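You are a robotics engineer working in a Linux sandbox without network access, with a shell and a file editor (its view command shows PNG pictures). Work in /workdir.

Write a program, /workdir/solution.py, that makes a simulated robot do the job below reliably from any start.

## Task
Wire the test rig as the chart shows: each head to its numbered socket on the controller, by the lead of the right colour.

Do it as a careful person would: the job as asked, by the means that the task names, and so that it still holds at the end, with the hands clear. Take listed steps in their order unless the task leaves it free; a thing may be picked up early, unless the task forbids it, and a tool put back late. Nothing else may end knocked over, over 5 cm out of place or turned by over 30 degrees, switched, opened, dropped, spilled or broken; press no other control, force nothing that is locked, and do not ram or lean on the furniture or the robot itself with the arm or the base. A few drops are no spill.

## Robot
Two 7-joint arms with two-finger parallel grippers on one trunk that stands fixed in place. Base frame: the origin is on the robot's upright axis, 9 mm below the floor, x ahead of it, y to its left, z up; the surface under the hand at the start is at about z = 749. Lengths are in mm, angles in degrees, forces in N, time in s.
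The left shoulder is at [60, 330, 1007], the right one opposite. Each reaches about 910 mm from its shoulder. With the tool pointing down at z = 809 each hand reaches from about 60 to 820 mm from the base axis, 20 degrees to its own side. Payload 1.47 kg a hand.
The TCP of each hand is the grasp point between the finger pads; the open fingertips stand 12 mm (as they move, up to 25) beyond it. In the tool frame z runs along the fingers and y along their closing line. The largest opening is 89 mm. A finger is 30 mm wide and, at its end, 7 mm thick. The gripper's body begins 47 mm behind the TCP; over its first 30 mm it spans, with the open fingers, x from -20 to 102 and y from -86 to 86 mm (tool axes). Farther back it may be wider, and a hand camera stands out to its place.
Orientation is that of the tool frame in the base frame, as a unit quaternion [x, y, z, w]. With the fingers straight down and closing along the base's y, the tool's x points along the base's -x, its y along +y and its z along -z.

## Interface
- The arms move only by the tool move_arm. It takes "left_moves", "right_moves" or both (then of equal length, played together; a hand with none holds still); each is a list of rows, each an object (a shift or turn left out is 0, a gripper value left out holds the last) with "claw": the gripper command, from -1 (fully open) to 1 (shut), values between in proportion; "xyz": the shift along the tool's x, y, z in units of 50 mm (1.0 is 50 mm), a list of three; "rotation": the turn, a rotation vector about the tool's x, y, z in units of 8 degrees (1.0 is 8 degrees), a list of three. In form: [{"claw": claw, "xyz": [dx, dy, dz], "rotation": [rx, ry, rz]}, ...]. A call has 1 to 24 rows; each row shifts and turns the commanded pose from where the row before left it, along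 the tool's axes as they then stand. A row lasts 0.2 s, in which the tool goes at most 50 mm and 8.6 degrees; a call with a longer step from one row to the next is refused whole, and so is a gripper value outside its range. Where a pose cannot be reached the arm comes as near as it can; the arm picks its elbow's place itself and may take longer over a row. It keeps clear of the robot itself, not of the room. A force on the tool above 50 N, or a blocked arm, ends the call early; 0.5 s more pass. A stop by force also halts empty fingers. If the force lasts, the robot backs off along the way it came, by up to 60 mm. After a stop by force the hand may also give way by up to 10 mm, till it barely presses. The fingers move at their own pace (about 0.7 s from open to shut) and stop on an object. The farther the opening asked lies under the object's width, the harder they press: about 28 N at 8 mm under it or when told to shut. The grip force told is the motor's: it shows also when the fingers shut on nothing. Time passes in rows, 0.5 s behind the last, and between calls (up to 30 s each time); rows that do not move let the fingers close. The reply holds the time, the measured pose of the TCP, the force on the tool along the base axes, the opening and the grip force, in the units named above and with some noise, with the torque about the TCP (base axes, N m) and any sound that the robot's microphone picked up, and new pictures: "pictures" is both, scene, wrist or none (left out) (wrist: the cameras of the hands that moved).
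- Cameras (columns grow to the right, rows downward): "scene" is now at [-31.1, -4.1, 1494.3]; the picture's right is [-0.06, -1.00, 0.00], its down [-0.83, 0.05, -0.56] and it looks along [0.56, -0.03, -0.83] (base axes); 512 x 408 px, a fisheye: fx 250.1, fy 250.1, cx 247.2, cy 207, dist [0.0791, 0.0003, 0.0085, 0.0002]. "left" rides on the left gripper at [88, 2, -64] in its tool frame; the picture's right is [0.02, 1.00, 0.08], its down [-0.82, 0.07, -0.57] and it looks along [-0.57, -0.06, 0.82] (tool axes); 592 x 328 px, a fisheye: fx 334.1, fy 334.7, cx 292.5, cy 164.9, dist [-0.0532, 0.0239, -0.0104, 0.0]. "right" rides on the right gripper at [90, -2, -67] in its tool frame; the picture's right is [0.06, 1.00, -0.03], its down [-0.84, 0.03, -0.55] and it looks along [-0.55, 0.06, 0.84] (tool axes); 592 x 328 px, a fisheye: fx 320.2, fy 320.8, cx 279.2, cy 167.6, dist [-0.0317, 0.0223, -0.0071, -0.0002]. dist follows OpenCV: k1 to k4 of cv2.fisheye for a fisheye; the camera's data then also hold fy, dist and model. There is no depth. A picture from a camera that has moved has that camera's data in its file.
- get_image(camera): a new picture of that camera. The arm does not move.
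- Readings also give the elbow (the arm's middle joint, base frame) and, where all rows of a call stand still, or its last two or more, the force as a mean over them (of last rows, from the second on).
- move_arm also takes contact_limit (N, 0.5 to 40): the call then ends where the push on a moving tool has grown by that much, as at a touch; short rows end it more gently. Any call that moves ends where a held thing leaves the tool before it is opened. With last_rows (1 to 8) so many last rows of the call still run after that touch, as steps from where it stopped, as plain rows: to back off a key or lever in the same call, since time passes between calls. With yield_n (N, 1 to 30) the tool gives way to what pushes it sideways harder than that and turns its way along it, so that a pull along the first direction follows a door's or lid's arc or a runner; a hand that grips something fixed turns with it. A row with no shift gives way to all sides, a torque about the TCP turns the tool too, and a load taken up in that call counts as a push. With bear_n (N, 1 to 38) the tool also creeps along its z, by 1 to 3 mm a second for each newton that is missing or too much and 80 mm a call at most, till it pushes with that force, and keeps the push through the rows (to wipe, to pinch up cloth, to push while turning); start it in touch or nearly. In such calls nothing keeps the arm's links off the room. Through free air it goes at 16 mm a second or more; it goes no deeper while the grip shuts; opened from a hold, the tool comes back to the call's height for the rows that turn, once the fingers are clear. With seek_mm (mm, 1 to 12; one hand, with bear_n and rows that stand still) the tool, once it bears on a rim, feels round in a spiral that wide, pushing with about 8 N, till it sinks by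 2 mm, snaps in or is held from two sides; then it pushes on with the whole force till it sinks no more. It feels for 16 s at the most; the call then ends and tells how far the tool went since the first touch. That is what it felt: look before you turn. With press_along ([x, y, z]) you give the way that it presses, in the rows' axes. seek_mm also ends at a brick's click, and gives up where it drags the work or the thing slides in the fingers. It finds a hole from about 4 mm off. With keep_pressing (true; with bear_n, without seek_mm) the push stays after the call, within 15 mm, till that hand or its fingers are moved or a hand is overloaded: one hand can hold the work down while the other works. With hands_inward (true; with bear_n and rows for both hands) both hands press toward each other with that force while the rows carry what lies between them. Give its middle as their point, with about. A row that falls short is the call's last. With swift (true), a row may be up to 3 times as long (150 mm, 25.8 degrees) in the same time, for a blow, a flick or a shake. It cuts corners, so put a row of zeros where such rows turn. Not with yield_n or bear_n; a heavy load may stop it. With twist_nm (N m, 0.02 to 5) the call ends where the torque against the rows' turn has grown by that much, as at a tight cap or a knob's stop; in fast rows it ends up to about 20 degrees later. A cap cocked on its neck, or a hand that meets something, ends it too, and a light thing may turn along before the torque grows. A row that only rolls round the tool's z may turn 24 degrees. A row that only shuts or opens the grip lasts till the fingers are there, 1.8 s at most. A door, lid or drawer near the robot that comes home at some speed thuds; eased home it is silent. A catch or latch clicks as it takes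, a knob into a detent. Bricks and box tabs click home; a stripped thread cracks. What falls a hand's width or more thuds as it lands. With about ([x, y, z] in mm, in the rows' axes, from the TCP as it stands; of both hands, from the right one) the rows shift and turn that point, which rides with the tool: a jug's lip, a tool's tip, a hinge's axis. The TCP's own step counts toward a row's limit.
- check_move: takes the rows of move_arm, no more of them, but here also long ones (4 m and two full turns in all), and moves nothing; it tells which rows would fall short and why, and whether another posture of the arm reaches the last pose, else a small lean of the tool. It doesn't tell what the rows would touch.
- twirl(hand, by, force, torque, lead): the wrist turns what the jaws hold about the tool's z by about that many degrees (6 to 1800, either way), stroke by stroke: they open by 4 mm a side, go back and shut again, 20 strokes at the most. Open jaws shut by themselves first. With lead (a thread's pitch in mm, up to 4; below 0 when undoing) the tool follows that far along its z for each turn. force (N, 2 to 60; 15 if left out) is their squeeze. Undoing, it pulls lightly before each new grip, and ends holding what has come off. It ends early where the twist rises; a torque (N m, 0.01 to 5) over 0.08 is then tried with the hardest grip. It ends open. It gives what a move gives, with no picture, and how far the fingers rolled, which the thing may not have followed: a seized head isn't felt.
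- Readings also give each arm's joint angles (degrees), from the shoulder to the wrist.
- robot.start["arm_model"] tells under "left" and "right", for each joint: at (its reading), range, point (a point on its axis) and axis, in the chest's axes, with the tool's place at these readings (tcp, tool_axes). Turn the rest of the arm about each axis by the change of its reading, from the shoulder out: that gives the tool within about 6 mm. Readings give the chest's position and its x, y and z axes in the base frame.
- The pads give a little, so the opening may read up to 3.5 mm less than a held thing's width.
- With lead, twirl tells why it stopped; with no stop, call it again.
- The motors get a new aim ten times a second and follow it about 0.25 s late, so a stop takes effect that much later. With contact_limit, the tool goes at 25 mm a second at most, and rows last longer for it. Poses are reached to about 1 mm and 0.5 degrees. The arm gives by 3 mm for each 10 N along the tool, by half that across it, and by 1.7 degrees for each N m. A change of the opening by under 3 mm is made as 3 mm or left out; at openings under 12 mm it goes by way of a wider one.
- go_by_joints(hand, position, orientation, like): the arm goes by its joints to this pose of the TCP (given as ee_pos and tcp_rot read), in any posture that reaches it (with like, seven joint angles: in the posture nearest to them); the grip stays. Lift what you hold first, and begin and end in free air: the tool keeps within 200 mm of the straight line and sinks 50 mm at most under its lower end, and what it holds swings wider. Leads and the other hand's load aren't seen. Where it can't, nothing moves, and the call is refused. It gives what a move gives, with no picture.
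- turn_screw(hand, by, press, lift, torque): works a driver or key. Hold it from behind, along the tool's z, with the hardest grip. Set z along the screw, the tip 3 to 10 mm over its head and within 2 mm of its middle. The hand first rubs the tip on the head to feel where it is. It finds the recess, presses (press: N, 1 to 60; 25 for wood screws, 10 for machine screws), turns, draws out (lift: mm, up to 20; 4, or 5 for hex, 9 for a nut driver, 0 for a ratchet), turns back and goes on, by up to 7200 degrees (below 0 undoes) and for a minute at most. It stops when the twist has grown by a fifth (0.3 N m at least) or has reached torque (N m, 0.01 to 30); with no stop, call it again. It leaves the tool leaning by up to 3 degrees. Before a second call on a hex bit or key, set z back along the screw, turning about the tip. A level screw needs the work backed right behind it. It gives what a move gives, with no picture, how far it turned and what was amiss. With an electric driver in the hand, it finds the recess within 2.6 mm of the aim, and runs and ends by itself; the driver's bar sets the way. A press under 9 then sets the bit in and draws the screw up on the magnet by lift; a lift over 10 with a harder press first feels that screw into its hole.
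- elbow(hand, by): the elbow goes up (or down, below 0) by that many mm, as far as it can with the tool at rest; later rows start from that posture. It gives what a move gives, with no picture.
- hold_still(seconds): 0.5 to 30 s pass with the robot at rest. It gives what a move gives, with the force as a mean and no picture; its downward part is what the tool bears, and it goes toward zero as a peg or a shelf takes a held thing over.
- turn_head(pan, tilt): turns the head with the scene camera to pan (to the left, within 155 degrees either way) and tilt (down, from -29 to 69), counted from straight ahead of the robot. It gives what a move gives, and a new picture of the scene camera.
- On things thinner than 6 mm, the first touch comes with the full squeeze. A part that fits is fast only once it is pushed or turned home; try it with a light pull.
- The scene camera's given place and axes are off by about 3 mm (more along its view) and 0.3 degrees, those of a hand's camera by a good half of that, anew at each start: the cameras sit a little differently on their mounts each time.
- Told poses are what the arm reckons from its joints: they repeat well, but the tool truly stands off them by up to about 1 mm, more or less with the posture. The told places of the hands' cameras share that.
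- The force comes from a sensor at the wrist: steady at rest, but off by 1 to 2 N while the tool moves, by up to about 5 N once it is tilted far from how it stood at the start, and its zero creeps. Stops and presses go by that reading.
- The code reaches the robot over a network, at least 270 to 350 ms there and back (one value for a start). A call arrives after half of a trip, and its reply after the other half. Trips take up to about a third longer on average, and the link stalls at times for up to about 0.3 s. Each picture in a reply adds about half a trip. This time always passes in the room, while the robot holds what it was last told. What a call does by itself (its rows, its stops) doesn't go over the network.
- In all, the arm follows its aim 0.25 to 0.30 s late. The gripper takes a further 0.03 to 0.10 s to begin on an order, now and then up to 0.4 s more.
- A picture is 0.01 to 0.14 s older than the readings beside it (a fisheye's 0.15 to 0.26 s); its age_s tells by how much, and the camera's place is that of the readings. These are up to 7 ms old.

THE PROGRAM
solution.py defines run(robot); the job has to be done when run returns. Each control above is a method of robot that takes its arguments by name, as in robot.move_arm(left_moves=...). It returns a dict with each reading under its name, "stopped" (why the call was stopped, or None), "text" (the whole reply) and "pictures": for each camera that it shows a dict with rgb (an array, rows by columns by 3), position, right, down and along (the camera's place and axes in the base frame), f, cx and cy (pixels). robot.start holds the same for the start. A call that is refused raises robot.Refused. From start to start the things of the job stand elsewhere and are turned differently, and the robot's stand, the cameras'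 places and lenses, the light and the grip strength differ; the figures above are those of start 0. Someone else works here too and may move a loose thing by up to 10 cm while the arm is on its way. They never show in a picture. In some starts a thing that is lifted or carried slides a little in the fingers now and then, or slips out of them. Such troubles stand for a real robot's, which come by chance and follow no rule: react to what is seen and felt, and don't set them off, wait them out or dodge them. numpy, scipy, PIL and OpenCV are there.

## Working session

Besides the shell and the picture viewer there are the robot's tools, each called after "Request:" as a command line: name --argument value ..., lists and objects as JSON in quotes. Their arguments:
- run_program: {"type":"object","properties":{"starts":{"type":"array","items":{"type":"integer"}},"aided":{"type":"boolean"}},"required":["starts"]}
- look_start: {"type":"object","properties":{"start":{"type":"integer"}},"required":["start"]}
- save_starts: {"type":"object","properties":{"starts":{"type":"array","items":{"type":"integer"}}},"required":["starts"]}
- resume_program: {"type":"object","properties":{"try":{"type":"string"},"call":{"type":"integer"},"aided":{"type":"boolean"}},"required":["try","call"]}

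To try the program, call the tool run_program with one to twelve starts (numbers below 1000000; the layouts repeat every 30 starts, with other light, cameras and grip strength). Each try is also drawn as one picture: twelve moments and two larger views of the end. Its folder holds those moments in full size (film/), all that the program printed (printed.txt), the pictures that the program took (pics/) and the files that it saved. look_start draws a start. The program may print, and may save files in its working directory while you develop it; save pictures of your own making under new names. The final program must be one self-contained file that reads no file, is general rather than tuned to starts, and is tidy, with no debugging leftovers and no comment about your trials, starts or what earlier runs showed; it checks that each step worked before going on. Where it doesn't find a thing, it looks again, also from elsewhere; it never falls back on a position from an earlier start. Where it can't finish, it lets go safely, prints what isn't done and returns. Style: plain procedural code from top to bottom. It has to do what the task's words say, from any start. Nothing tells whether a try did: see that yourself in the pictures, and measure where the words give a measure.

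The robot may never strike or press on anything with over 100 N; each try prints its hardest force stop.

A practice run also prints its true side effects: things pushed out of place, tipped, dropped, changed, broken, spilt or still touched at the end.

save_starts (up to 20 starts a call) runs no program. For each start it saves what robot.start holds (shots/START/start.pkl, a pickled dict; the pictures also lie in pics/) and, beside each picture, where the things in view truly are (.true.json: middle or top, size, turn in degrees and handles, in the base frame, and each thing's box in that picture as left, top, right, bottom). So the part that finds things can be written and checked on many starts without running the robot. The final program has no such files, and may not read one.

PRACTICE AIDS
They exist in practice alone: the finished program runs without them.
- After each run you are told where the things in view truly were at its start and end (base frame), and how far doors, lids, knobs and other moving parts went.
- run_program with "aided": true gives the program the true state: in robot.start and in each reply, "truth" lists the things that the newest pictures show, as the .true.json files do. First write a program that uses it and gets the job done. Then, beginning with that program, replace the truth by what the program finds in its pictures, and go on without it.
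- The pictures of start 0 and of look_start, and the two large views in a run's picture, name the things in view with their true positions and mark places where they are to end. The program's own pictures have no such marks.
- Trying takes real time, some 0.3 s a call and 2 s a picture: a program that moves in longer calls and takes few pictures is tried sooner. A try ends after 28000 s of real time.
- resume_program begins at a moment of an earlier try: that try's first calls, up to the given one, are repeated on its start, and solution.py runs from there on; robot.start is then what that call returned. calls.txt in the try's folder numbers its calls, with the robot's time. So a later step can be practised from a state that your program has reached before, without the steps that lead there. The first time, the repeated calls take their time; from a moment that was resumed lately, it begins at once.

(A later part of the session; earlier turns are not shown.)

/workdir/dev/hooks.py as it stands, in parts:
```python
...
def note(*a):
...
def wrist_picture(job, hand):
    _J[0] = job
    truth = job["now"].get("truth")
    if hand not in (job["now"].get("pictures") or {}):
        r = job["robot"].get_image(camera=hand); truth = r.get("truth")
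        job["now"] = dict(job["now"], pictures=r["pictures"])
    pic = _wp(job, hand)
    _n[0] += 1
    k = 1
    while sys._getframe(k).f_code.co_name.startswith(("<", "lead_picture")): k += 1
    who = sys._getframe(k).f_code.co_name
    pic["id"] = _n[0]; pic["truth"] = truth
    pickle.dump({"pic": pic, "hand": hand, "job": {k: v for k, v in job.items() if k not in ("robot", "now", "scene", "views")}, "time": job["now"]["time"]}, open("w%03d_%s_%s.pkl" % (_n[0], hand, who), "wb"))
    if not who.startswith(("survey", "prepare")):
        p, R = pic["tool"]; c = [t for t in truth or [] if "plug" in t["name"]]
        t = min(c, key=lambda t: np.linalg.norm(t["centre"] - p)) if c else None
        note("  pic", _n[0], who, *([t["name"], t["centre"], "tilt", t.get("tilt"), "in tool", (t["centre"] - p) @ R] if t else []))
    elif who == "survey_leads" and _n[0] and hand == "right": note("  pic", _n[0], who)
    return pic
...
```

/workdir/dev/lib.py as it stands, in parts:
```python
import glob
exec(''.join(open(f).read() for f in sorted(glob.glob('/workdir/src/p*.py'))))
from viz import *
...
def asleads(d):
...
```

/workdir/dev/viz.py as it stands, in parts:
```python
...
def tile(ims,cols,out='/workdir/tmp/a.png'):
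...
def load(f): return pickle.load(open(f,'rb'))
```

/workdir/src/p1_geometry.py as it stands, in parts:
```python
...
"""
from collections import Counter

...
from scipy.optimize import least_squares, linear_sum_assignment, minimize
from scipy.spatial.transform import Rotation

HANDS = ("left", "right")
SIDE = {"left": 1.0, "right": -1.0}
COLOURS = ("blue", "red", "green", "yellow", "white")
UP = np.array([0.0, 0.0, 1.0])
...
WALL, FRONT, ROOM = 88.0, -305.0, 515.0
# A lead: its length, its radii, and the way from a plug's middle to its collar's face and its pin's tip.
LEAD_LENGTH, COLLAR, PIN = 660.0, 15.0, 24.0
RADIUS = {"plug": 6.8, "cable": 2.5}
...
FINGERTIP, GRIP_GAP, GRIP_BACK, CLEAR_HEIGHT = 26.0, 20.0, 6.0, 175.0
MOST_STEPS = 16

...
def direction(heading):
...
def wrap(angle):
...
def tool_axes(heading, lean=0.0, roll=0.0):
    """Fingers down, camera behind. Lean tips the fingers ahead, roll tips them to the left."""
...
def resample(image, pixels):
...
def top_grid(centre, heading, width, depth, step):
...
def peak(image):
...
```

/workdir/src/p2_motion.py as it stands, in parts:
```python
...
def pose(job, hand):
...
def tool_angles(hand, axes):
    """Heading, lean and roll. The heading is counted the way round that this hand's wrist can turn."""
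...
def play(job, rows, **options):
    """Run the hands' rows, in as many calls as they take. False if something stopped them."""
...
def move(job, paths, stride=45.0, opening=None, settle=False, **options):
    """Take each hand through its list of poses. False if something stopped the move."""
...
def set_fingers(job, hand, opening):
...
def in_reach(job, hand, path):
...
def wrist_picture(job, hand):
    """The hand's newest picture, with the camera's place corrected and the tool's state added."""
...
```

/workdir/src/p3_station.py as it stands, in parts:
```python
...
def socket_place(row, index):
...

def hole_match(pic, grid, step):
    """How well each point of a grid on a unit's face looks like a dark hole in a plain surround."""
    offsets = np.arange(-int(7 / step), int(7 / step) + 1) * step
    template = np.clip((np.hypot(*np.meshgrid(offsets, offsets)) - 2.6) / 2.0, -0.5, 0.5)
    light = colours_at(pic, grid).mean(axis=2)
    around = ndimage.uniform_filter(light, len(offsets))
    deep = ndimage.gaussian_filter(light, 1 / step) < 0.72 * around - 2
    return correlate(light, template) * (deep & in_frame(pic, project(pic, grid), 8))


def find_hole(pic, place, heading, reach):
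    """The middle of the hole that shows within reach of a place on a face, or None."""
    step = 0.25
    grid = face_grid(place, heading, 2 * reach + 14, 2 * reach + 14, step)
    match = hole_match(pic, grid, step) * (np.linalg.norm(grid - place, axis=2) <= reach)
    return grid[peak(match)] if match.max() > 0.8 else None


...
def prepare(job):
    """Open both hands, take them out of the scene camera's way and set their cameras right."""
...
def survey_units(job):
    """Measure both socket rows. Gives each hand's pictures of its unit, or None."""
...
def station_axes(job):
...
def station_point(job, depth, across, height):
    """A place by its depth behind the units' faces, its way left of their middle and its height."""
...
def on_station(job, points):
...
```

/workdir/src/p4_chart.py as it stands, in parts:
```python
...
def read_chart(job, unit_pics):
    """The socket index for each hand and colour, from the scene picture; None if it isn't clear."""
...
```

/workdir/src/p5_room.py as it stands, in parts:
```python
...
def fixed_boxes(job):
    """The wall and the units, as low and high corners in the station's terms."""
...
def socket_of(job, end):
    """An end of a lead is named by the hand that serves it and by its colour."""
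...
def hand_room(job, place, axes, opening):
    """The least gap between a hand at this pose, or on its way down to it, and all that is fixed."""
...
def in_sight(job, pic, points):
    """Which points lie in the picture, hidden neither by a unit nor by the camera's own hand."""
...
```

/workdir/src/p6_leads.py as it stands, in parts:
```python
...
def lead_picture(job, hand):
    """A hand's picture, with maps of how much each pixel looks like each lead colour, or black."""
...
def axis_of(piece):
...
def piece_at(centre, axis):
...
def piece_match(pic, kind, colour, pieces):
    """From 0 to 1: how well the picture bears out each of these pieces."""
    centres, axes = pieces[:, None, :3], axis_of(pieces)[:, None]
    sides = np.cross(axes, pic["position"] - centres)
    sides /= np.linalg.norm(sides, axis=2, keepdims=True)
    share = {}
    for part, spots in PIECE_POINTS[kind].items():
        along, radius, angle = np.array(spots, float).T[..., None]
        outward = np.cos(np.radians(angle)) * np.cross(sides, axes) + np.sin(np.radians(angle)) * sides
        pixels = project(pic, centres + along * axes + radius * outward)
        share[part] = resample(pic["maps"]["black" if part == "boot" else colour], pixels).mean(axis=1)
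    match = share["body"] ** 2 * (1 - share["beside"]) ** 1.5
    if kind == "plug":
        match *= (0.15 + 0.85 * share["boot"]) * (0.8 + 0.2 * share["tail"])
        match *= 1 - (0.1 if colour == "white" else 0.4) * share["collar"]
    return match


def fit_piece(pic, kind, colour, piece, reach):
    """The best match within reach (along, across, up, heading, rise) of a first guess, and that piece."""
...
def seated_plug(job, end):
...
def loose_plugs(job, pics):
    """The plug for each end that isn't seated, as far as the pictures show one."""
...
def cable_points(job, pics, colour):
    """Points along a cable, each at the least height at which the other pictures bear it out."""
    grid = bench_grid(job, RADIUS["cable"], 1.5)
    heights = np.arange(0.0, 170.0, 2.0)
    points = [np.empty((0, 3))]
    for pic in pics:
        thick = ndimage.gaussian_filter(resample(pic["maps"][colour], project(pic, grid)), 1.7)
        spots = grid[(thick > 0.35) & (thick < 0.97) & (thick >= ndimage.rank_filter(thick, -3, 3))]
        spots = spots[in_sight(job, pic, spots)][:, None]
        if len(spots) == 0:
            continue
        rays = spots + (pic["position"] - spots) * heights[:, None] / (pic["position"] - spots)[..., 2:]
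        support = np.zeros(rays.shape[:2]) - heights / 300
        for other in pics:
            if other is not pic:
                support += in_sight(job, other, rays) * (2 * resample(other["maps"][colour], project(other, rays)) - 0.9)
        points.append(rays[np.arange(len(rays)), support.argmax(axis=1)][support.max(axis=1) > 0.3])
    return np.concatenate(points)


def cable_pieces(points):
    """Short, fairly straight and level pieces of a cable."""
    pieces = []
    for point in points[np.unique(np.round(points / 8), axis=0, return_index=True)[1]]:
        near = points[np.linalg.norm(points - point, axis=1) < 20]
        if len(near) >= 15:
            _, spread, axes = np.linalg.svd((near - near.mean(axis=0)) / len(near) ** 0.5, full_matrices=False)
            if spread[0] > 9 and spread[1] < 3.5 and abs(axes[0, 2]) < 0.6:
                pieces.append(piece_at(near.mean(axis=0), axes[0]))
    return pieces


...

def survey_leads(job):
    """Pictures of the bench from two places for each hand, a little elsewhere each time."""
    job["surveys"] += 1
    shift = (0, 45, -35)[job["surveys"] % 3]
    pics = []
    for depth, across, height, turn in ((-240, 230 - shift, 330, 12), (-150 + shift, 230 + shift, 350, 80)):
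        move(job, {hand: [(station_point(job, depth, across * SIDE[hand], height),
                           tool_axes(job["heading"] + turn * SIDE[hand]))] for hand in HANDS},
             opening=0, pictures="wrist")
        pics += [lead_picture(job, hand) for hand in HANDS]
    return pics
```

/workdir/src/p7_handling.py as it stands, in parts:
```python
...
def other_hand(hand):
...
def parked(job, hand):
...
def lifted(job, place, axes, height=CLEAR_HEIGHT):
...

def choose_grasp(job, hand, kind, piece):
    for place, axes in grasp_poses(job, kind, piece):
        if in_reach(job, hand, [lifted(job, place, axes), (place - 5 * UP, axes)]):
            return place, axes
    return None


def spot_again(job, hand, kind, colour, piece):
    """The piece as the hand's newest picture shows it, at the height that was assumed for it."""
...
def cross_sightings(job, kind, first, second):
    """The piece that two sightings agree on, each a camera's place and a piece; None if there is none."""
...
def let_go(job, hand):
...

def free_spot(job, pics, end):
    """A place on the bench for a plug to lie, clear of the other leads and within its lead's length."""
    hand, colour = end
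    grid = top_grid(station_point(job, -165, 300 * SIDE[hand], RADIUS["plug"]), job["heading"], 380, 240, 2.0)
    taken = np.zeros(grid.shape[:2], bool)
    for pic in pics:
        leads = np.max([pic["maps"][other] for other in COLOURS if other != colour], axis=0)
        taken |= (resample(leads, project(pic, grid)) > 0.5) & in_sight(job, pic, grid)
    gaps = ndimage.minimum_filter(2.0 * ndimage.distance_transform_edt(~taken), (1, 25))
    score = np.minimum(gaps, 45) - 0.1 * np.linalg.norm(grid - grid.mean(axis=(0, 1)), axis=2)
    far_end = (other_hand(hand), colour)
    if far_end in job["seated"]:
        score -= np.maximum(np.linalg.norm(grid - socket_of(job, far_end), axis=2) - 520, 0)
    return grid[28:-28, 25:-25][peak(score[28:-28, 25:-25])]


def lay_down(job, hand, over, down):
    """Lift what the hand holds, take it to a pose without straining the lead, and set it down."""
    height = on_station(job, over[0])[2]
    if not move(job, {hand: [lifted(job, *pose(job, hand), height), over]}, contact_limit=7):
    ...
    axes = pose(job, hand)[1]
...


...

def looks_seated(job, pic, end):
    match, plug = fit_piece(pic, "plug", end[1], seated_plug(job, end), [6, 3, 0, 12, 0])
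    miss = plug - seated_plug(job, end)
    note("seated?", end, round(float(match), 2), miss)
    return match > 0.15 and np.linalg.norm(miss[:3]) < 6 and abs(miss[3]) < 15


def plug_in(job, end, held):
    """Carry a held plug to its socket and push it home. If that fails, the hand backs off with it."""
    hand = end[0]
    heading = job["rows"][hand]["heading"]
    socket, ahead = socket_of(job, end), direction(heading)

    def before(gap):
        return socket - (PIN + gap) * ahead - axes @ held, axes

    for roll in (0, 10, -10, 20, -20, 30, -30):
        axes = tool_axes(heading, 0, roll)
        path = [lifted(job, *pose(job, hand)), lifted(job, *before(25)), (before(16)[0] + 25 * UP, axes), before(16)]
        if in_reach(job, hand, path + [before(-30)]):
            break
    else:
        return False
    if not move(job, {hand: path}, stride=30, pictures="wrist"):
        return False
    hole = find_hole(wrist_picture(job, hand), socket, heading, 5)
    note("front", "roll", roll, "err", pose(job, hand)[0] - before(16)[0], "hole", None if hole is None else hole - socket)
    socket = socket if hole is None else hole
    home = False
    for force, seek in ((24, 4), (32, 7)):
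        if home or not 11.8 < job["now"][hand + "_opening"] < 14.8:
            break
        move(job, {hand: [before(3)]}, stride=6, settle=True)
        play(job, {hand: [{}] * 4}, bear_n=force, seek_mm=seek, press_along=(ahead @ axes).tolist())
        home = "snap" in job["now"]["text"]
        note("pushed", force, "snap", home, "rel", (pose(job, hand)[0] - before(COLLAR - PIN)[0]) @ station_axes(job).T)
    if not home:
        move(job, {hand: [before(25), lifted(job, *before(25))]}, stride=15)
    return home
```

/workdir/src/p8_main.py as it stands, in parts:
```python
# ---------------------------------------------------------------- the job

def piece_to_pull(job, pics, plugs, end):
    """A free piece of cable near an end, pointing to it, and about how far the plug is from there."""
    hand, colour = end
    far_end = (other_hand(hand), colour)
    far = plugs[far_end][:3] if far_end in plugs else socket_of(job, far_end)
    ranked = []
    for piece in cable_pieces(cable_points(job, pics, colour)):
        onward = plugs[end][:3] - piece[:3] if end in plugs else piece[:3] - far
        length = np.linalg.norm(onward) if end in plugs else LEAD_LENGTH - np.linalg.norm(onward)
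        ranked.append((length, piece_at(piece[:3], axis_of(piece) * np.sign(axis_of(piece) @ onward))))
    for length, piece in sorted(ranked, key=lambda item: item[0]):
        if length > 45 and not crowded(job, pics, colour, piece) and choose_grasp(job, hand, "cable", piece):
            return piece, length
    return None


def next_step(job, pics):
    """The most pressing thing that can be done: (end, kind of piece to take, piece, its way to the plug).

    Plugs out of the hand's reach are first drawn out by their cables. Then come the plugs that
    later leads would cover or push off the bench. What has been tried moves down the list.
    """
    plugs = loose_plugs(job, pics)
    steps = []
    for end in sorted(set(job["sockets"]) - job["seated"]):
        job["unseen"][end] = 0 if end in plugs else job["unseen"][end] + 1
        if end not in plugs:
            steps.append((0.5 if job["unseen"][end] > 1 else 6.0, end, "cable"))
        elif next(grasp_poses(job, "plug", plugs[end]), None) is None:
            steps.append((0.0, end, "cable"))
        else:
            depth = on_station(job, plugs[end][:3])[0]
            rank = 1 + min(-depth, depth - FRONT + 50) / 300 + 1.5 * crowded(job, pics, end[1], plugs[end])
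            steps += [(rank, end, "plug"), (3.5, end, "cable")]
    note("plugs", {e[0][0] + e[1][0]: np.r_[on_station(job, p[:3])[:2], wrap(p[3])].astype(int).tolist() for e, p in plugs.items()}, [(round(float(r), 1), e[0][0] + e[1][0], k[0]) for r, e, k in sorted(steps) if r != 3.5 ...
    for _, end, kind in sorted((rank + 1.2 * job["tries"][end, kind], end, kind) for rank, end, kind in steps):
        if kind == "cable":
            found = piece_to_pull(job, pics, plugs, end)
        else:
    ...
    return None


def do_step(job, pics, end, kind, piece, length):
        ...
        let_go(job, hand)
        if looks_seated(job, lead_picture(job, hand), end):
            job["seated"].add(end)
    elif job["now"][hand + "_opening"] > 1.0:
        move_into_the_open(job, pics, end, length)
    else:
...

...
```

Request:
resume_program --try "010_start6" --call 286

```text
start 6: the program ran to its end; ended at 590 s after 14 calls; force stops 0; side effects: tr green lead b is still touched; picture: runs/015_start6/film.png
truly, at the start (base frame, mm): blue lead middle [400.0, 57.0, 736.0]; blue plug middle [436.0, 355.0, 740.0], turned -171.0 degrees; blue plug middle [424.0, -251.0, 740.0], turned -18.0 degrees; red lead middle [303.0, 78.0, 736.0]; red plug middle [362.0, 385.0, 740.0], turned 158.0 degrees; red plug middle [266.0, -240.0, 740.0], turned 171.0 degrees; green lead middle [532.0, 120.0, 736.0]; green plug middle [551.0, 419.0, 740.0], turned -8.0 degrees; green plug middle [478.0, -177.0, 740.0], turned -176.0 degrees; yellow lead middle [334.0, -40.0, 736.0]; yellow plug middle [372.0, 264.0, 740.0], turned 171.0 degrees; yellow plug middle [294.0, -349.0, 740.0], turned -7.0 degrees; white lead middle [523.0, 202.0, 737.0];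 white plug middle [586.0, 513.0, 740.0], turned -165.0 degrees; white plug middle [515.0, -121.0, 740.0], turned 4.0 degrees
truly, at the end (base frame, mm): blue lead middle [442.0, 156.0, 761.0]; blue plug middle [573.0, 387.0, 824.0], turned -92.0 degrees; blue plug middle [532.0, -56.0, 792.0], turned 87.0 degrees; red lead middle [439.0, 99.0, 764.0]; red plug middle [568.0, 329.0, 824.0], turned -91.0 degrees; red plug middle [522.0, -159.0, 792.0], turned -112.0 degrees; green lead middle [412.0, 91.0, 753.0]; green plug middle [534.0, 230.0, 740.0], turned -80.0 degrees; green plug middle [530.0, -3.0, 791.0], turned -96.0 degrees; yellow lead middle [427.0, 40.0, 762.0]; yellow plug middle [557.0, 212.0, 824.0], turned -80.0 degrees; yellow plug middle [518.0, -211.0, 792.0], turned 87.0 degrees; white lead middle [454.0, 145.0, 748.0]; white plug middle [572.0, 436.0, 740.0], turned -43.0 degrees; white plug middle [527.0, -107.0, 792.0], turned -97.0 degrees; thumb nut middle [447.0, 698.0, 740.0], turned -59.0 degrees
```

```bash
cd /workdir && cat runs/015_start6/log.txt | cut -c1-200
```

```text
 556.7 [0, 4, 0] [-2.9  4.3 -0.4] [ 0.1 -0.2 -0.2] [-5.2  1.5  0.2] 13.2 [  22.    29.    15.9  106.   -12.1   45.3 -130.4]
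 559.5 14 [ 2.4  4.2 -1.1] [-11.7  -1.4   1.4] [-5.   0.  -0.3] 13.2 [  21.4   30.8   16.3  103.1  -11.6   48.  -131.6]
 560.9 still [ 2.4  4.2 -1.1] [-14.   -0.2   0.8] [-5.   0.  -0.3] 13.2 [  21.4   30.8   16.3  103.1  -11.6   48.  -131.6]
 562.5 to -6 [1.9 1.6 1.7] [-2.4 -0.2 -2.9] [-6.   1.9  0.3] 13.2 [  21.5   29.    15.9  105.9  -12.2   45.2 -130.1]
 564.0 still [1.9 1.6 1.7] [-2.7 -0.2 -3.3] [-6.   1.9  0.3] 13.2 [  21.5   29.    15.9  105.9  -12.2   45.2 -130.1]
 565.6 to -6 [-5.1  4.4  0.8] [-0.  -0.3 -0.5] [-5.5  1.7 -0.1] 13.2 [  22.    28.7   16.1  106.3  -12.5   45.5 -129.6]
 567.0 still [-5.2  4.4  0.8] [ 0.1 -0.3 -0.4] [-5.5  1.7 -0.1] 13.2 [  22.    28.7   16.1  106.3  -12.5   45.4 -129.6]
 568.6 to -16 [-16.4   3.9   0.1] [ 0.1 -0.2 -0.1] [-5.5  1.7 -0.1] 12.8 [  22.2   27.4   16.5  108.6  -12.5   44.5 -128.8]
 570.4 to -3 [-3.3  4.  -0.3] [ 0.  -0.2 -0.3] [-5.5  1.1  0.3] 12.8 [  21.3   29.2   16.5  105.9  -11.9   45.6 -130.4]
 573.6     ! run ['stopped in row 11 (right hand): the force on the tool changed by as much as was asked']
 573.6 touch [ 2.1  3.8 -0.6] [-0.3 -0.4 -0.8] [-5.4  1.2 -0.4] 12.8 [  21.6   30.    16.2  104.4  -12.6   46.6 -130.2]
 575.0 to -3 [-3.8  4.2  1.5] [-0.  -0.1 -0.4] [-5.4  1.7  0.2] 12.8 [  21.5   28.8   16.5  106.2  -12.5   45.3 -129.9]
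 576.4 to -3 [-2.8  4.2 -0.9] [-0.1  0.  -0.2] [-5.4  1.7  0.2] 12.8 [  21.5   29.2   16.4  106.1  -12.6   45.1 -129.8]
 589.6     ! <module> ['the right tool went since the first touch: [2.0, -3.3, -1.6]', 'stopped in row 4 (right hand): it sank and bears again, or is held from two sides']
 589.6 seek [ 4.2  0.9 -2.6] [-7.8 -2.4  0.2] [-5.6  1.4 -0. ] 13.2 [  20.5   30.1   16.9  104.9  -13.2   45.9 -130.1]
 589.6   pic 1 run
```

```bash
cd /workdir
cat > dev/tcloud.py <<'E'
import sys,time; sys.path.insert(0,'/workdir/dev')
from lib import *
BGR={'blue':(255,120,0),'red':(0,0,255),'green':(0,200,0),'yellow':(0,220,255),'white':(255,255,255)}
def surveys(run):
    F=sorted(glob.glob(f'/workdir/runs/{run}/w*_survey_leads.pkl'))
    return [F[i:i+4] for i in range(0,len(F),4)]
def getsurvey(run,k):
    L=[asleads(load(f)) for f in surveys(run)[k]]
    return L[-1][0],[p for _,p in L]
def plot(job,clouds,s=.6):
    im=np.zeros((int(590*s),int(1060*s),3),np.uint8)
    for lo,hi in fixed_boxes(job)[1::2]:
        cv2.rectangle(im,(int((530-hi[1])*s),0),(int((530-lo[1])*s),int((88-lo[0])*s)),(70,70,70),-1)
    cv2.line(im,(0,int(393*s)),(2000,int(393*s)),(70,70,70))
    for c,P in clouds.items():
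        for d,a,h in on_station(job,P):
            cv2.circle(im,(int((530-a)*s),int((88-d)*s)),0,BGR[c]);cv2.circle(im,(int((530-a)*s),int((580-h)*s)),0,BGR[c])
    return im
if __name__=='__main__':
    ims=[]
    for a in sys.argv[1:]:
        run,k=a.split(':');job,pics=getsurvey(run,int(k));t=time.time()
        cl={c:cable_points(job,pics,c) for c in COLOURS};print(a,round(time.time()-t,1),[len(v) for v in cl.values()])
        ims.append(plot(job,cl))
    tile(ims,2)
E
python3 dev/tcloud.py 010_start0:0 010_start0:3 010_start0:8 010_start6:0 010_start6:15 010_start4:13
```

```text
010_start0:0 1.7 [865, 590, 639, 716, 711]
010_start0:3 1.6 [609, 470, 850, 577, 578]
010_start0:8 1.7 [1012, 552, 669, 885, 693]
010_start6:0 1.7 [868, 704, 504, 849, 1059]
010_start6:15 1.6 [640, 843, 639, 861, 761]
010_start4:13 1.7 [610, 366, 621, 904, 970]
```

View /workdir/tmp/a.png

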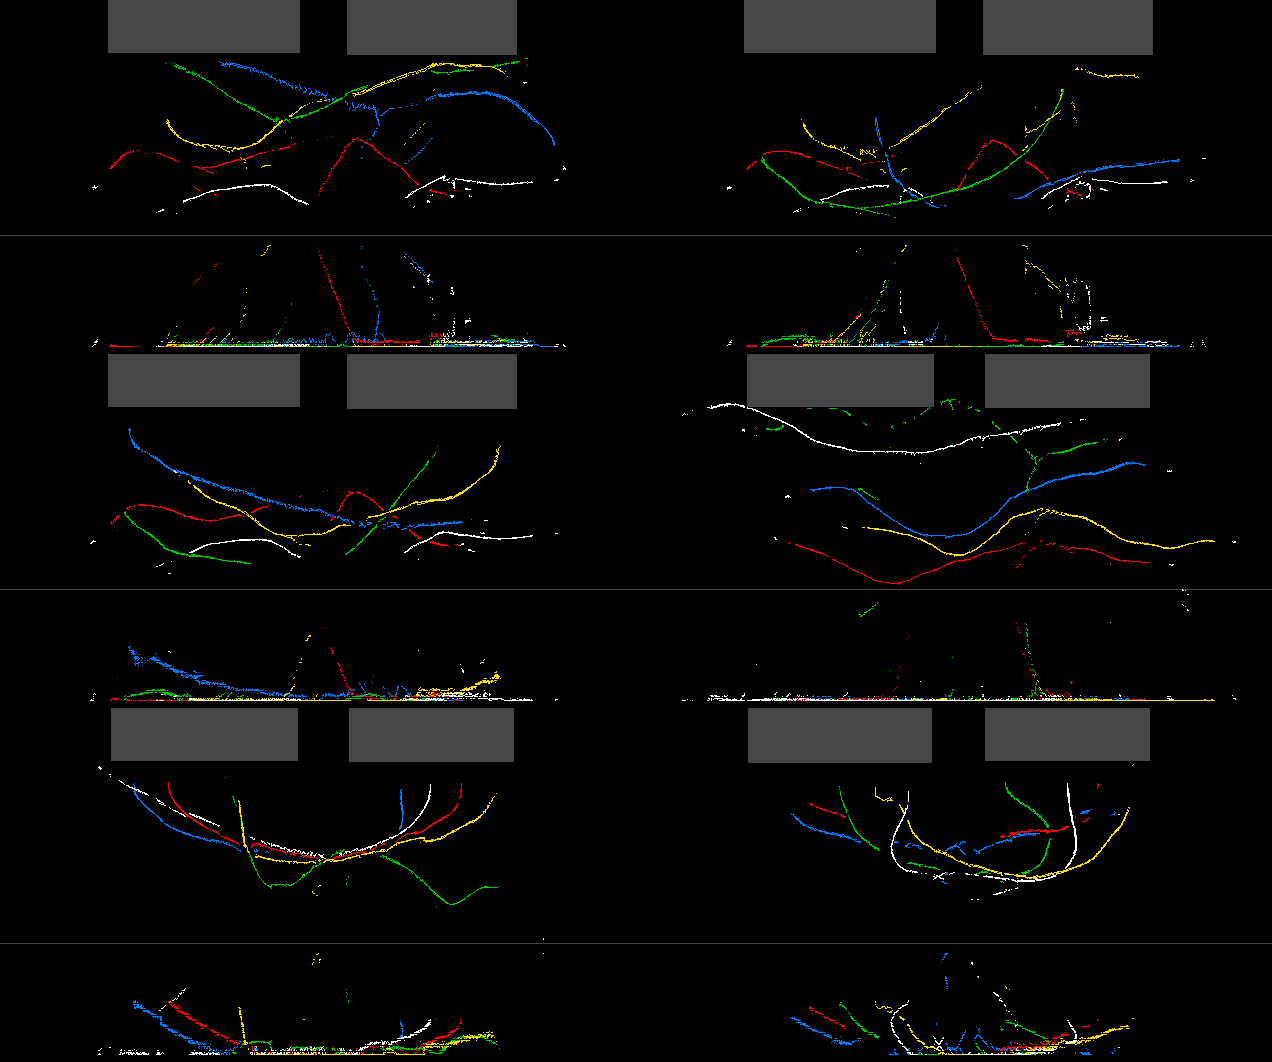

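```bash
cd /workdir && cp -r src src_v1 && python3 - <<'E'
import re
def sub(f,a,b):
    s=open(f).read(); assert s.count(a)==1,(f,a,s.count(a)); open(f,'w').write(s.replace(a,b))
def fn(f,name,new):
    s=open(f).read()
    m=re.search(r'^def %s\(.*?(?=^def |^# ---|\Z)'%name,s,re.S|re.M); assert m,name
    open(f,'w').write(s[:m.start()]+(new.strip('\n')+'\n\n\n' if new.strip() else '')+s[m.end():])
open('dev/ed.py','w').write('''import re
def sub(f,a,b):
    s=open(f).read(); assert s.count(a)==1,(f,a,s.count(a)); open(f,'w').write(s.replace(a,b))
def fn(f,name,new):
    s=open(f).read()
    m=re.search(r'^def %s\\(.*?(?=^def |^# ---|\\Z)'%name,s,re.S|re.M); assert m,name
    open(f,'w').write(s[:m.start()]+(new.strip('\\n')+'\\n\\n\\n' if new.strip() else '')+s[m.end():])
import glob
P1,P2,P3,P4,P5,P6,P7,P8=sorted(glob.glob('/workdir/src/p*.py'))
''')
import glob
P1,P2,P3,P4,P5,P6,P7,P8=sorted(glob.glob('/workdir/src/p*.py'))
sub(P1,"LEAD_LENGTH, COLLAR, PIN = 660.0, 15.0, 24.0","LEAD_LENGTH, COLLAR, PIN = 660.0, 13.0, 22.0")
sub(P1,"MOST_STEPS = 16","\n# The pull at which a carry is given up, and the most things that are taken in one job.\nSTRAIN, MOST_STEPS = 7.0, 36")
sub(P3,'''def hole_match(pic, grid, step):''','''def hole_match(pic, grid, step, surround=7):''')
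sub(P3,'''np.arange(-int(7 / step), int(7 / step) + 1) * step''','''np.arange(-int(surround / step), int(surround / step) + 1) * step''')
sub(P3,'''def find_hole(pic, place, heading, reach):''','''def find_hole(pic, place, heading, reach, surround=7):''')
sub(P3,'''match = hole_match(pic, grid, step) * (np''','''match = hole_match(pic, grid, step, surround) * (np''')

sub(P6,'''        share[part] = resample(pic["maps"]["black" if part == "boot" else colour], pixels).mean(axis=1)
''','''        share[part] = resample(pic["maps"]["black" if part == "boot" else colour], pixels).mean(axis=1)
        if part == "boot":
            covered = np.max([resample(pic["maps"][other], pixels) for other in COLOURS if other != colour], axis=0)
            share[part] = np.minimum(share[part] + 0.4 * covered.mean(axis=1), 1)
''')
sub(P6,"spots = spots[in_sight(job, pic, spots)][:, None]","spots = spots[in_sight(job, pic, spots)][::2, None]")
sub(P6,"if len(near) >= 15:","if len(near) >= 12:")
fn(P6,'crowded','')
fn(P6,'survey_leads','''
def survey_leads(job):
    """Find the loose plugs and the cables, from three places for each hand that shift from time to time."""
    job["surveys"] += 1
    shift = (0, 45, -35)[job["surveys"] % 3]
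    pics = []
    for depth, across, height, turn, lean in ((-110, 190 + shift, 260, 8, -15), (-240, 230 - shift, 330, 12, -6),
                                              (-150 + shift, 230 + shift, 350, 80, 0)):
        move(job, {hand: [(station_point(job, depth, across * SIDE[hand], height),
                           tool_axes(job["heading"] + turn * SIDE[hand], lean))] for hand in HANDS},
             opening=0, pictures="wrist")
        pics += [lead_picture(job, hand) for hand in HANDS]
    job["plugs"] = loose_plugs(job, pics)
    job["cables"] = {colour: cable_points(job, pics, colour) for colour in COLOURS}
    for end in job["sockets"]:
        job["unseen"][end] = 0 if end in job["plugs"] or end in job["seated"] else job["unseen"][end] + 1


def other_leads(job, colour):
    """Points, a few mm apart, on the cables and loose plugs of all other colours."""
    points = [points for other, points in job["cables"].items() if other != colour]
    points += [top_grid(plug[:3], plug[3], 8, 48, 4.0).reshape(-1, 3) for end, plug in job["plugs"].items() if end[1] != colour]
    points = np.concatenate(points)
    return points[np.unique(np.round(points / [4, 4, 20]), axis=0, return_index=True)[1]]


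def crowding(others, piece):
    """How much of the other leads is where the fingers come down on a piece: about 1 for one cable."""
    local = (others - piece[:3] + GRIP_BACK * axis_of(piece)) @ tool_axes(piece[3])
    gaps = np.linalg.norm(np.maximum(np.abs(local[:, :2]) - [15, GRIP_GAP / 2 + 7], 0), axis=1)
    return min(np.sum(np.exp(-(gaps / 5) ** 2) * (local[:, 2] < 12)) / 15, 1.5)
''')

fn(P7,'grasp_poses','''
def grasp_poses(job, kind, piece, margin):
    """The poses with this much room for the hand in which the fingers stand on both sides of a piece."""
    for roll in (0, 6, -6, 12, -12) if kind == "plug" else (0,):
        axes = tool_axes(piece[3], np.clip(piece[4], -30, 30), roll)
        place = piece[:3] - GRIP_BACK * axis_of(piece) - (FINGERTIP - RADIUS[kind]) * axes[:, 2]
        if hand_room(job, place, axes, GRIP_GAP) > margin:
            yield place, axes
''')
fn(P7,'choose_grasp','''
def choose_grasp(job, hand, kind, piece):
    for place, axes in grasp_poses(job, kind, piece, 2):
        if in_reach(job, hand, [lifted(job, place, axes), (place - 5 * UP, axes)]):
            return place, axes
    return None
''')
fn(P7,'take','''
def look_closely(job, hand, kind, colour, piece):
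    """Look at a piece from aside and from just above. Gives it as it then shows, or None."""
    sightings = []
    for height, aside in ((CLEAR_HEIGHT - 20, 95), (70, 0)):
        grasp = choose_grasp(job, hand, kind, piece)
        if grasp is None:
            note("no grasp")
            return None
        side = direction(piece[3] + 90)
        view = (grasp[0] + height * UP - aside * side * np.sign(side @ direction(job["heading"])), grasp[1])
        if aside:
            paths = {hand: [view], other_hand(hand): [parked(job, other_hand(hand))]}
        else:
            paths = {hand: [lifted(job, *view), view]}
        if not move(job, paths, opening=GRIP_GAP, settle=True):
            return None
        sighting = spot_again(job, hand, kind, colour, piece)
        if sighting is not None:
            sightings.append(sighting)
            piece = sighting[1]
    if len(sightings) == 2:
        return cross_sightings(job, kind, *sightings)
    return piece if sightings else None


def take(job, hand, kind, colour, piece):
    """Shut the fingers on a piece. Gives where its middle then is in the tool's frame, or None."""
    piece = look_closely(job, hand, kind, colour, piece)
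    grasp = None if piece is None else choose_grasp(job, hand, kind, piece)
    if grasp is None:
        note("no grasp" if piece is not None else "no piece")
        return None
    place, axes = grasp
    touched = not move(job, {hand: [(place - back * axes[:, 2], axes) for back in (40, 10)]}, stride=15, contact_limit=STRAIN)
    touched = touched or not move(job, {hand: [(place + 7 * axes[:, 2], axes)]}, stride=3, contact_limit=4)
    short = (place - pose(job, hand)[0]) @ axes[:, 2]
    if short > 2 * RADIUS[kind] + 2:
        note("grip blocked", short)
        return None
    if touched:
        play(job, {hand: [{"xyz": [0, 0, -0.6 / 50]}]})
    opening = set_fingers(job, hand, 0)
    place, axes = pose(job, hand)
    note("grip", hand, colour, "touched", touched, "short", round(short, 1), "opening", opening, "held", (piece[:3] - place) @ axes, "angles", tool_angles(hand, axes))
    return (piece[:3] - place) @ axes * [1, 0, 1] if opening > 1 else None


def holds_plug(job, hand):
    return 11.8 < job["now"][hand + "_opening"] < 14.8
''')
fn(P7,'free_spot','''
def free_spot(job, end):
    """A place on the bench for a plug to lie, clear of the other leads and within its lead's length."""
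    hand, colour = end
    grid = top_grid(station_point(job, -175, 300 * SIDE[hand], RADIUS["plug"]), job["heading"], 280, 130, 5.0)
    gaps = KDTree(other_leads(job, colour)[:, :2]).query(grid[..., :2])[0]
    score = np.minimum(ndimage.minimum_filter(gaps, (1, 11)), 50)
    score -= 0.1 * np.linalg.norm(grid - station_point(job, -185, 330 * SIDE[hand], 0), axis=2)
    far_end = (other_hand(hand), colour)
    if far_end in job["seated"]:
        score -= np.maximum(np.linalg.norm(grid - socket_of(job, far_end), axis=2) - 520, 0)
    elif far_end in job["plugs"]:
        score -= 0.3 * np.maximum(np.linalg.norm(grid - job["plugs"][far_end][:3], axis=2) - 600, 0)
    return grid[peak(score)]
''')
sub(P1,"from scipy.spatial.transform","from scipy.spatial import KDTree\nfrom scipy.spatial.transform")
fn(P7,'lay_down','''
def lay_down(job, hand):
    """Set what the hand holds on the bench below it, or as near to there as the units allow, and let go."""
    place, axes = pose(job, hand)
    low = np.append(place[:2], job["origin"][2] + FINGERTIP + 5)
    shifts = -np.outer(np.arange(0, 200, 10), direction(job["heading"]))
    shift = next((shift for shift in shifts if hand_room(job, low + shift, axes, GRIP_GAP) > 15), shifts[-1])
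    if job["now"][hand + "_opening"] > 1:
        move(job, {hand: [(place + shift, axes), (low + shift + 15 * UP, axes)]}, contact_limit=STRAIN)
    if job["now"][hand + "_opening"] > 1:
        move(job, {hand: [(np.append(pose(job, hand)[0][:2], low[2]), axes)]}, contact_limit=4)
    let_go(job, hand)
''')
fn(P7,'move_into_the_open','''
def move_into_the_open(job, end, length):
    """With the plug this far along the held lead: lay it at a free spot, or else draw it off the units."""
    hand = end[0]
    _, across, height = on_station(job, pose(job, hand)[0])
    if length < 150:
        spot, heading, height = free_spot(job, end), job["heading"] + 90 * SIDE[hand], max(height, CLEAR_HEIGHT)
        over, down = (spot - share * length * direction(heading) for share in (0.5, 0.9))
    else:
        heading, height = job["heading"] + 60 * SIDE[hand], height + (220 if job["unseen"][end] else 60)
        over, down = (station_point(job, depth, across + 30 * SIDE[hand], 0) for depth in (-275, -220))
    place, axes = lifted(job, *pose(job, hand), height)
    over = lifted(job, over, tool_axes(heading), height)
    path = [(place, axes), ((place + over[0]) / 2, axes), over, lifted(job, down, over[1], FINGERTIP + 25)]
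    move(job, {hand: path}, contact_limit=STRAIN)
    lay_down(job, hand)
''')
fn(P7,'looks_seated','''
def looks_seated(job, pic, end):
    home = seated_plug(job, end)
    match, plug = fit_piece(pic, "plug", end[1], home, [8, 3, 0, 12, 0])
    miss = (plug - home)[:3] @ station_axes(job).T
    if match > 0.1: note("seated?", end, round(float(match), 2), miss[:2], round(plug[3] - home[3]))
    return (match > 0.2 and -3.2 < miss[0] < 5 and abs(miss[1]) < 4 and abs(plug[3] - home[3]) < 15
            and in_sight(job, pic, home[:3] + np.outer([-20, 0], axis_of(home))).all())


def press(job, hand, ahead, force):
    """Push ahead with this force, giving way to the sides. Gives whether it snapped and how far it went."""
    place, axes = pose(job, hand)
    play(job, {hand: [{"xyz": (ahead @ axes / 1000).tolist()}] * 10},
         bear_n=force, yield_n=1.5, press_along=(ahead @ axes).tolist())
    return "snap" in job["now"]["text"], (pose(job, hand)[0] - place) @ ahead


def push_home(job, hand, ahead):
    """Push the held plug harder and harder, as long as its pin is in the hole. True once it snaps in."""
    log = []
    for force in (6, 14, 20, 25, 29, 33, 38):
        snapped, travel = press(job, hand, ahead, force)
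        log.append(round(float(travel), 1))
        if snapped or not holds_plug(job, hand) or (force == 14 and travel < 1.0):
            break
    note("pushed", force, "snap", snapped, log, "lean", round(tool_angles(hand, pose(job, hand)[1])[1], 1))
    return snapped
''')
fn(P7,'plug_in','''
def plug_in(job, end, held):
    """Carry a held plug to its socket and push it home. If that fails, the hand backs off with it."""
    hand = end[0]
    heading = job["rows"][hand]["heading"]
    socket, ahead, tip = socket_of(job, end), direction(heading), held - [PIN, 0, 0]

    def before(gap):
        return socket - gap * ahead - axes @ tip, axes

    for roll in (0, 10, -10, 20, -20, 30, -30):
        axes = tool_axes(heading, 1.5, roll)
        path = [lifted(job, *pose(job, hand)), lifted(job, *before(25)), (before(14)[0] + 25 * UP, axes), before(14)]
        if in_reach(job, hand, path + [before(-30)]):
            break
    else:
        return False
    if not (move(job, {hand: path}, contact_limit=STRAIN) and move(job, {hand: [before(14)]}, pictures="wrist")):
        return False
    hole = find_hole(wrist_picture(job, hand), socket, heading, 4, surround=5)
    note("front", "roll", roll, "err", pose(job, hand)[0] - before(14)[0], "hole", None if hole is None else hole - socket, job["now"][hand + "_joint angles"])
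    socket = socket if hole is None else hole
    for feel_round in (False, True):
        if not holds_plug(job, hand):
            break
        move(job, {hand: [before(3)]}, stride=6, settle=True)
        if feel_round:
            play(job, {hand: [{}] * 4}, bear_n=9, seek_mm=7, press_along=(ahead @ axes).tolist(), about=tip.tolist())
        if "snap" in job["now"]["text"] or push_home(job, hand, ahead):
            note("home", (pose(job, hand)[0] - before(COLLAR - PIN)[0]) @ station_axes(job).T)
            return True
        note("stuck", (pose(job, hand)[0] - before(COLLAR - PIN)[0]) @ station_axes(job).T)
        press(job, hand, ahead, 1)
        move(job, {hand: [(pose(job, hand)[0] - 12 * ahead, axes), before(12)]}, stride=6, settle=True)
    move(job, {hand: [before(25), lifted(job, *before(25))]}, contact_limit=STRAIN)
    return False
''')
open(P8,'w').write('''# ---------------------------------------------------------------- the job

def would_cover(job, end):
    """How many other loose plugs lie where this end's cable will hang once it is seated."""
    socket = on_station(job, socket_of(job, end))[1]
    count = 0
    for other, plug in job["plugs"].items():
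        depth, across, _ = on_station(job, plug[:3])
        inward = (socket - across) * SIDE[end[0]]
        count += other[0] == end[0] and other != end and inward > -25 and -depth < min(130 + 0.6 * inward, 220)
    return count


def plug_steps(job, end, others):
    """The step of taking an end by its plug, if the hand has room there."""
    plug = job["plugs"].get(end)
    if plug is None or next(grasp_poses(job, "plug", plug, 6), None) is None:
        return []
    depth = on_station(job, plug[:3])[0]
    cost = 1 + 0.2 * would_cover(job, end) + min(-depth, depth - FRONT + 50) / 500 + 3 * crowding(others, plug)
    return [(cost, end, "plug", plug, 0.0)]


def cable_steps(job, end, others, urgent):
    """The steps of drawing an end out by a piece of its cable."""
    hand, colour = end
    far_end, plugs = (other_hand(hand), colour), job["plugs"]
    far = plugs[far_end][:3] if far_end in plugs else socket_of(job, far_end)
    steps = []
    for piece in cable_pieces(job["cables"][colour]):
        onward = plugs[end][:3] - piece[:3] if end in plugs else piece[:3] - far
        length = np.linalg.norm(onward) if end in plugs else LEAD_LENGTH - np.linalg.norm(onward)
        piece = piece_at(piece[:3], axis_of(piece) * np.sign(axis_of(piece) @ onward))
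        if length > 45 and next(grasp_poses(job, "cable", piece, 10), None) is not None:
            trouble = length / 200 + 2.5 * crowding(others, piece) + abs(piece[4]) / 60
            steps.append((0.3 * trouble if urgent else 2.6 + trouble, end, "cable", piece, length))
    return steps


def next_step(job):
    """The cheapest thing that can be done: (end, kind of piece to take, piece, its way to the plug).

    Plugs that the hand can't get at are drawn out by their cables before other leads hang over them.
    What has been tried costs more, the more so at the same place.
    """
    steps = []
    for end in sorted(set(job["sockets"]) - job["seated"]):
        others = other_leads(job, end[1])
        direct = plug_steps(job, end, others)
        steps += direct + (cable_steps(job, end, others, not direct) if job["unseen"][end] != 1 else [])

    def full_cost(step):
        cost, end, kind, piece, _ = step
        return cost + sum(0.3 + (np.linalg.norm(piece[:3] - place) < 30) for place in job["tried"][end, kind])

    note("plugs", {e[0][0] + e[1][0]: np.r_[on_station(job, p[:3])[:2], wrap(p[3])].astype(int).tolist() for e, p in job["plugs"].items()}, {s[1][0][0] + s[1][1][0] + s[2][0]: round(float(full_cost(s)), 1) for s in sorted(steps, key=full_cost)[::-1]})
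    for _, end, kind, piece, length in sorted(steps, key=full_cost):
        if choose_grasp(job, end[0], kind, piece) is not None:
            job["tried"][end, kind].append(piece[:3])
            return end, kind, piece, length
    return None


def do_step(job, end, kind, piece, length):
    """Take a piece, and plug it in or else lay it where the plug is easier to get at."""
    hand, colour = end
    note("STEP", end, kind, on_station(job, piece[:3]).round(), piece[3:].round(), round(length), "crowd", round(crowding(other_leads(job, colour), piece), 2))
    held = take(job, hand, kind, colour, piece)
    if held is None:
        let_go(job, hand)
    elif kind == "plug" and holds_plug(job, hand) and held[2] < FINGERTIP - 2 and plug_in(job, end, held):
        let_go(job, hand)
        job["seated"].add(end)
        if not looks_seated(job, lead_picture(job, hand), end):
            check_sockets(job)
    elif job["now"][hand + "_opening"] > 1:
        move_into_the_open(job, end, length)
    else:
        let_go(job, hand)


def check_sockets(job):
    """Look over both rows, and count as seated just what shows so."""
    job["seated"] = set()
    for index in (1, 3, 0, 4, 2):
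        move(job, {hand: [(socket_place(row, index) - 30 * direction(row["heading"]) + 140 * UP,
                           tool_axes(row["heading"] + 10 * SIDE[hand], 10))] for hand, row in job["rows"].items()},
             opening=0, pictures="wrist")
        pics = {hand: lead_picture(job, hand) for hand in HANDS}
        job["seated"] |= {end for end in set(job["sockets"]) - job["seated"] if looks_seated(job, pics[end[0]], end)}
        if job["seated"] == set(job["sockets"]):
            break


def wire(job):
    """Seat one end after the other, with a new look at the bench each time."""
    idle = 0
    while job["seated"] != set(job["sockets"]) and job["surveys"] < MOST_STEPS and idle < 4:
        survey_leads(job)
        step = next_step(job)
        idle = idle + 1 if step is None else 0
        if step is not None:
            do_step(job, *step)
        if step is None or job["seated"] == set(job["sockets"]):
            check_sockets(job)


def run(robot):
    job = {"robot": robot, "now": robot.start, "camera shift": {hand: np.zeros(3) for hand in HANDS},
           "bench colour": {}, "seated": set(), "surveys": 0, "tried": defaultdict(list), "unseen": defaultdict(int)}
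    prepare(job)
    unit_pics = survey_units(job)
    job["sockets"] = read_chart(job, unit_pics)
    note(job["rows"], job["origin"], job["sockets"])
    wire(job)
    move(job, {hand: [parked(job, hand)] for hand in HANDS})
    note("END", sorted(set(job["sockets"]) - job["seated"]), "steps", job["surveys"])


''')
sub(P1,"from collections import Counter","from collections import defaultdict")
E
cat > dev/tplan.py <<'E'
import sys,time; sys.path.insert(0,'/workdir/dev')
from tcloud import *
import lib
G=lead_picture.__globals__
G['note']=lambda *a:print(*a); G['in_reach']=lambda *a:True
def plan(run,k):
    job,pics=getsurvey(run,k)
    job['plugs']=loose_plugs(job,pics);job['cables']={c:cable_points(job,pics,c) for c in COLOURS}
    job.setdefault('tried',defaultdict(list))
    for end in job["sockets"]:
        job["unseen"][end] = 0 if end in job["plugs"] or end in job["seated"] else job["unseen"][end] + 1
    t=time.time();s=next_step(job);print(round(time.time()-t,1),s and (s[0],s[1],on_station(job,s[2][:3]),s[2][3:],s[3],on_station(job,free_spot(job,s[0]))))
    return job,s
if __name__=='__main__':
    for a in sys.argv[1:]:
        run,k=a.split(':');plan(run,int(k))
E
python3 dev/tplan.py 010_start0:0 010_start0:3 010_start0:7 010_start0:8 010_start6:0 010_start6:15 010_start4:13
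```

```text
plugs {'rb': [-178, -402, -154], 'lr': [-211, 361, 137], 'rr': [-236, -240, -98], 'lg': [-11, 263, 68], 'rg': [-14, -356, -90], 'ly': [-92, 263, 27], 'ry': [-42, -334, -116], 'lw': [-258, 246, 106], 'rw': [-213, -381, -88]} {'lrc': 2.9, 'lyc': 2.9, 'lwc': 3.1, 'rrc': 3.3, 'rwc': 2.8, 'rbc': 2.9, 'rrp': 4.7, 'lrp': 1.9, 'ryc': 0.7, 'rbp': 1.4, 'rwp': 1.3, 'rgc': 0.7, 'lwp': 1.2, 'lyp': 1.2, 'lgc': 0.2}
0.9 (('left', 'green'), 'cable', array([-80.3, 134.1,   5.9]), array([57.4, -3.6]), np.float64(147.10998457421826), array([-110. ,  160. ,    6.8]))
plugs {'lb': [-76, 126, -9], 'rb': [-175, -398, -83], 'lr': [-212, 362, 132], 'rr': [-236, -240, -99], 'lg': [-153, 333, 30], 'rg': [-40, -187, -18], 'ly': [-98, 263, 26], 'ry': [-46, -332, -106], 'lw': [-257, 246, 110], 'rw': [-213, -381, -87]} {'rbc': 2.9, 'rrc': 3.2, 'lwc': 3.2, 'rwc': 2.9, 'lgc': 3.1, 'lbc': 2.9, 'lrc': 3.0, 'rrp': 5.6, 'lyc': 2.9, 'lwp': 3.3, 'lgp': 3.0, 'rgc': 0.3, 'lrp': 1.8, 'rwp': 1.5, 'rbp': 1.4, 'lyp': 1.4, 'lbp': 1.4, 'ryc': 0.5}
0.9 (('right', 'green'), 'cable', array([-190.5,  -87.9,    3.1]), array([-56.3,   3. ]), np.float64(180.16163750729277), array([-135. , -275. ,    6.8]))
plugs {'lb': [-76, 125, -2], 'rb': [-176, -399, -82], 'lr': [-214, 362, 134], 'rr': [-235, -240, -101], 'lg': [-154, 334, 32], 'rg': [-73, -198, -37], 'ly': [-116, 225, 48], 'lw': [-257, 248, 110], 'rw': [-213, -382, -84]} {'rbc': 2.8, 'rgc': 2.8, 'rwc': 2.8, 'lwc': 3.1, 'rrc': 3.4, 'lgc': 3.1, 'lyc': 2.9, 'lbc': 2.9, 'lrc': 3.0, 'lwp': 3.3, 'rrp': 3.0, 'lgp': 2.7, 'lrp': 1.9, 'lyp': 1.6, 'rwp': 1.5, 'rbp': 1.4, 'lbp': 1.4, 'rgp': 1.1}
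1.0 (('right', 'green'), 'plug', array([ -73.3, -199. ,    6.8]), array([322.,   0.]), 0.0, array([-110. , -165. ,    6.8]))
plugs {'rb': [-190, -266, -86], 'lr': [-212, 363, 132], 'rr': [-236, -240, -103], 'lg': [-153, 335, 32], 'rg': [-71, -197, -36], 'ly': [-118, 226, 55], 'lw': [-258, 248, 108], 'rw': [-213, -383, -85]} {'rrc': 3.5, 'lwc': 3.1, 'lgc': 3.0, 'lrc': 3.0, 'rgc': 2.9, 'lyc': 3.1, 'rwc': 2.8, 'rbc': 4.1, 'lyp': 5.4, 'rrp': 3.2, 'lwp': 2.9, 'lgp': 2.6, 'rbp': 2.3, 'lrp': 1.6, 'rwp': 1.5, 'rgp': 1.1}
1.0 (('right', 'green'), 'plug', array([ -71.5, -197.1,    6.8]), array([323.1,   0. ]), 0.0, array([-110. , -170. ,    6.8]))
plugs {'lb': [-146, 261, 96], 'rb': [-104, -341, -105], 'lr': [-223, 285, 67], 'rr': [-260, -345, -99], 'lg': [-37, 337, 83], 'rg': [-55, -263, -84], 'ly': [-201, 165, 80], 'ry': [-223, -450, -96], 'lw': [-11, 434, 102], 'rw': [-24, -204, -86]} {'ryc': 2.9, 'rbc': 2.9, 'rrc': 2.9, 'lrc': 2.9, 'lbc': 2.9, 'lyc': 3.7, 'ryp': 1.8, 'rrp': 1.8, 'lbp': 1.7, 'lrp': 1.5, 'lyp': 1.5, 'rbp': 1.3, 'rwc': 0.3, 'rgc': 0.8, 'lwc': 0.4, 'lgc': 0.5}
1.1 (('right', 'white'), 'cable', array([-56.5, -21.8,   3.1]), array([-74.9,   2.3]), np.float64(185.3385943833617), array([-155. , -295. ,    6.8]))
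plugs {'lg': [-35, 148, 11], 'rg': [-210, -322, -89], 'lw': [-18, 353, 46]} {'rgc': 2.9, 'lwc': 0.9, 'lgc': 0.2, 'rgp': 1.3}
0.5 (('left', 'green'), 'cable', array([-188.4,   99.4,   24.2]), array([24.1,  1. ]), np.float64(161.08029715841585), array([-185. ,  275. ,    6.8]))
plugs {'rb': [-86, -263, -93]} {'rbc': 4.1, 'rbp': 1.5}
0.1 (('right', 'blue'), 'plug', array([ -86.1, -263.9,    6.8]), array([266.7,   0. ]), 0.0, array([-240. , -160. ,    6.8]))
```

```bash
cd /workdir && python3 - <<'E'
import sys; sys.path.insert(0,'dev')
from ed import *
sub(P7,'station_point(job, -175, 300 * SIDE[hand], RADIUS["plug"]), job["heading"], 280, 130, 5.0)','station_point(job, -180, 310 * SIDE[hand], RADIUS["plug"]), job["heading"], 260, 120, 5.0)')
sub(P7,'(1, 11)), 50)','(1, 11)), 40)')
sub(P7,'score -= 0.1 * np','score -= 0.15 * np')
sub(P8,'+ 3 * crowding(others, plug)','+ 2 * crowding(others, plug)')
sub('dev/tcloud.py','''    return [F[i:i+4] for i in range(0,len(F),4)]''','''    n=4 if run<'016' else 6
    return [F[i:i+n] for i in range(0,len(F),n)]''')
sub('dev/hooks.py','("robot", "now", "scene", "views")','("robot", "now", "scene", "cables")')
E
cat src/p*.py dev/hooks.py > solution.py; python3 -m pyflakes solution.py 2>/dev/null | head; python3 -c "import ast;ast.parse(open('solution.py').read())"
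```

```text
(no output)
```

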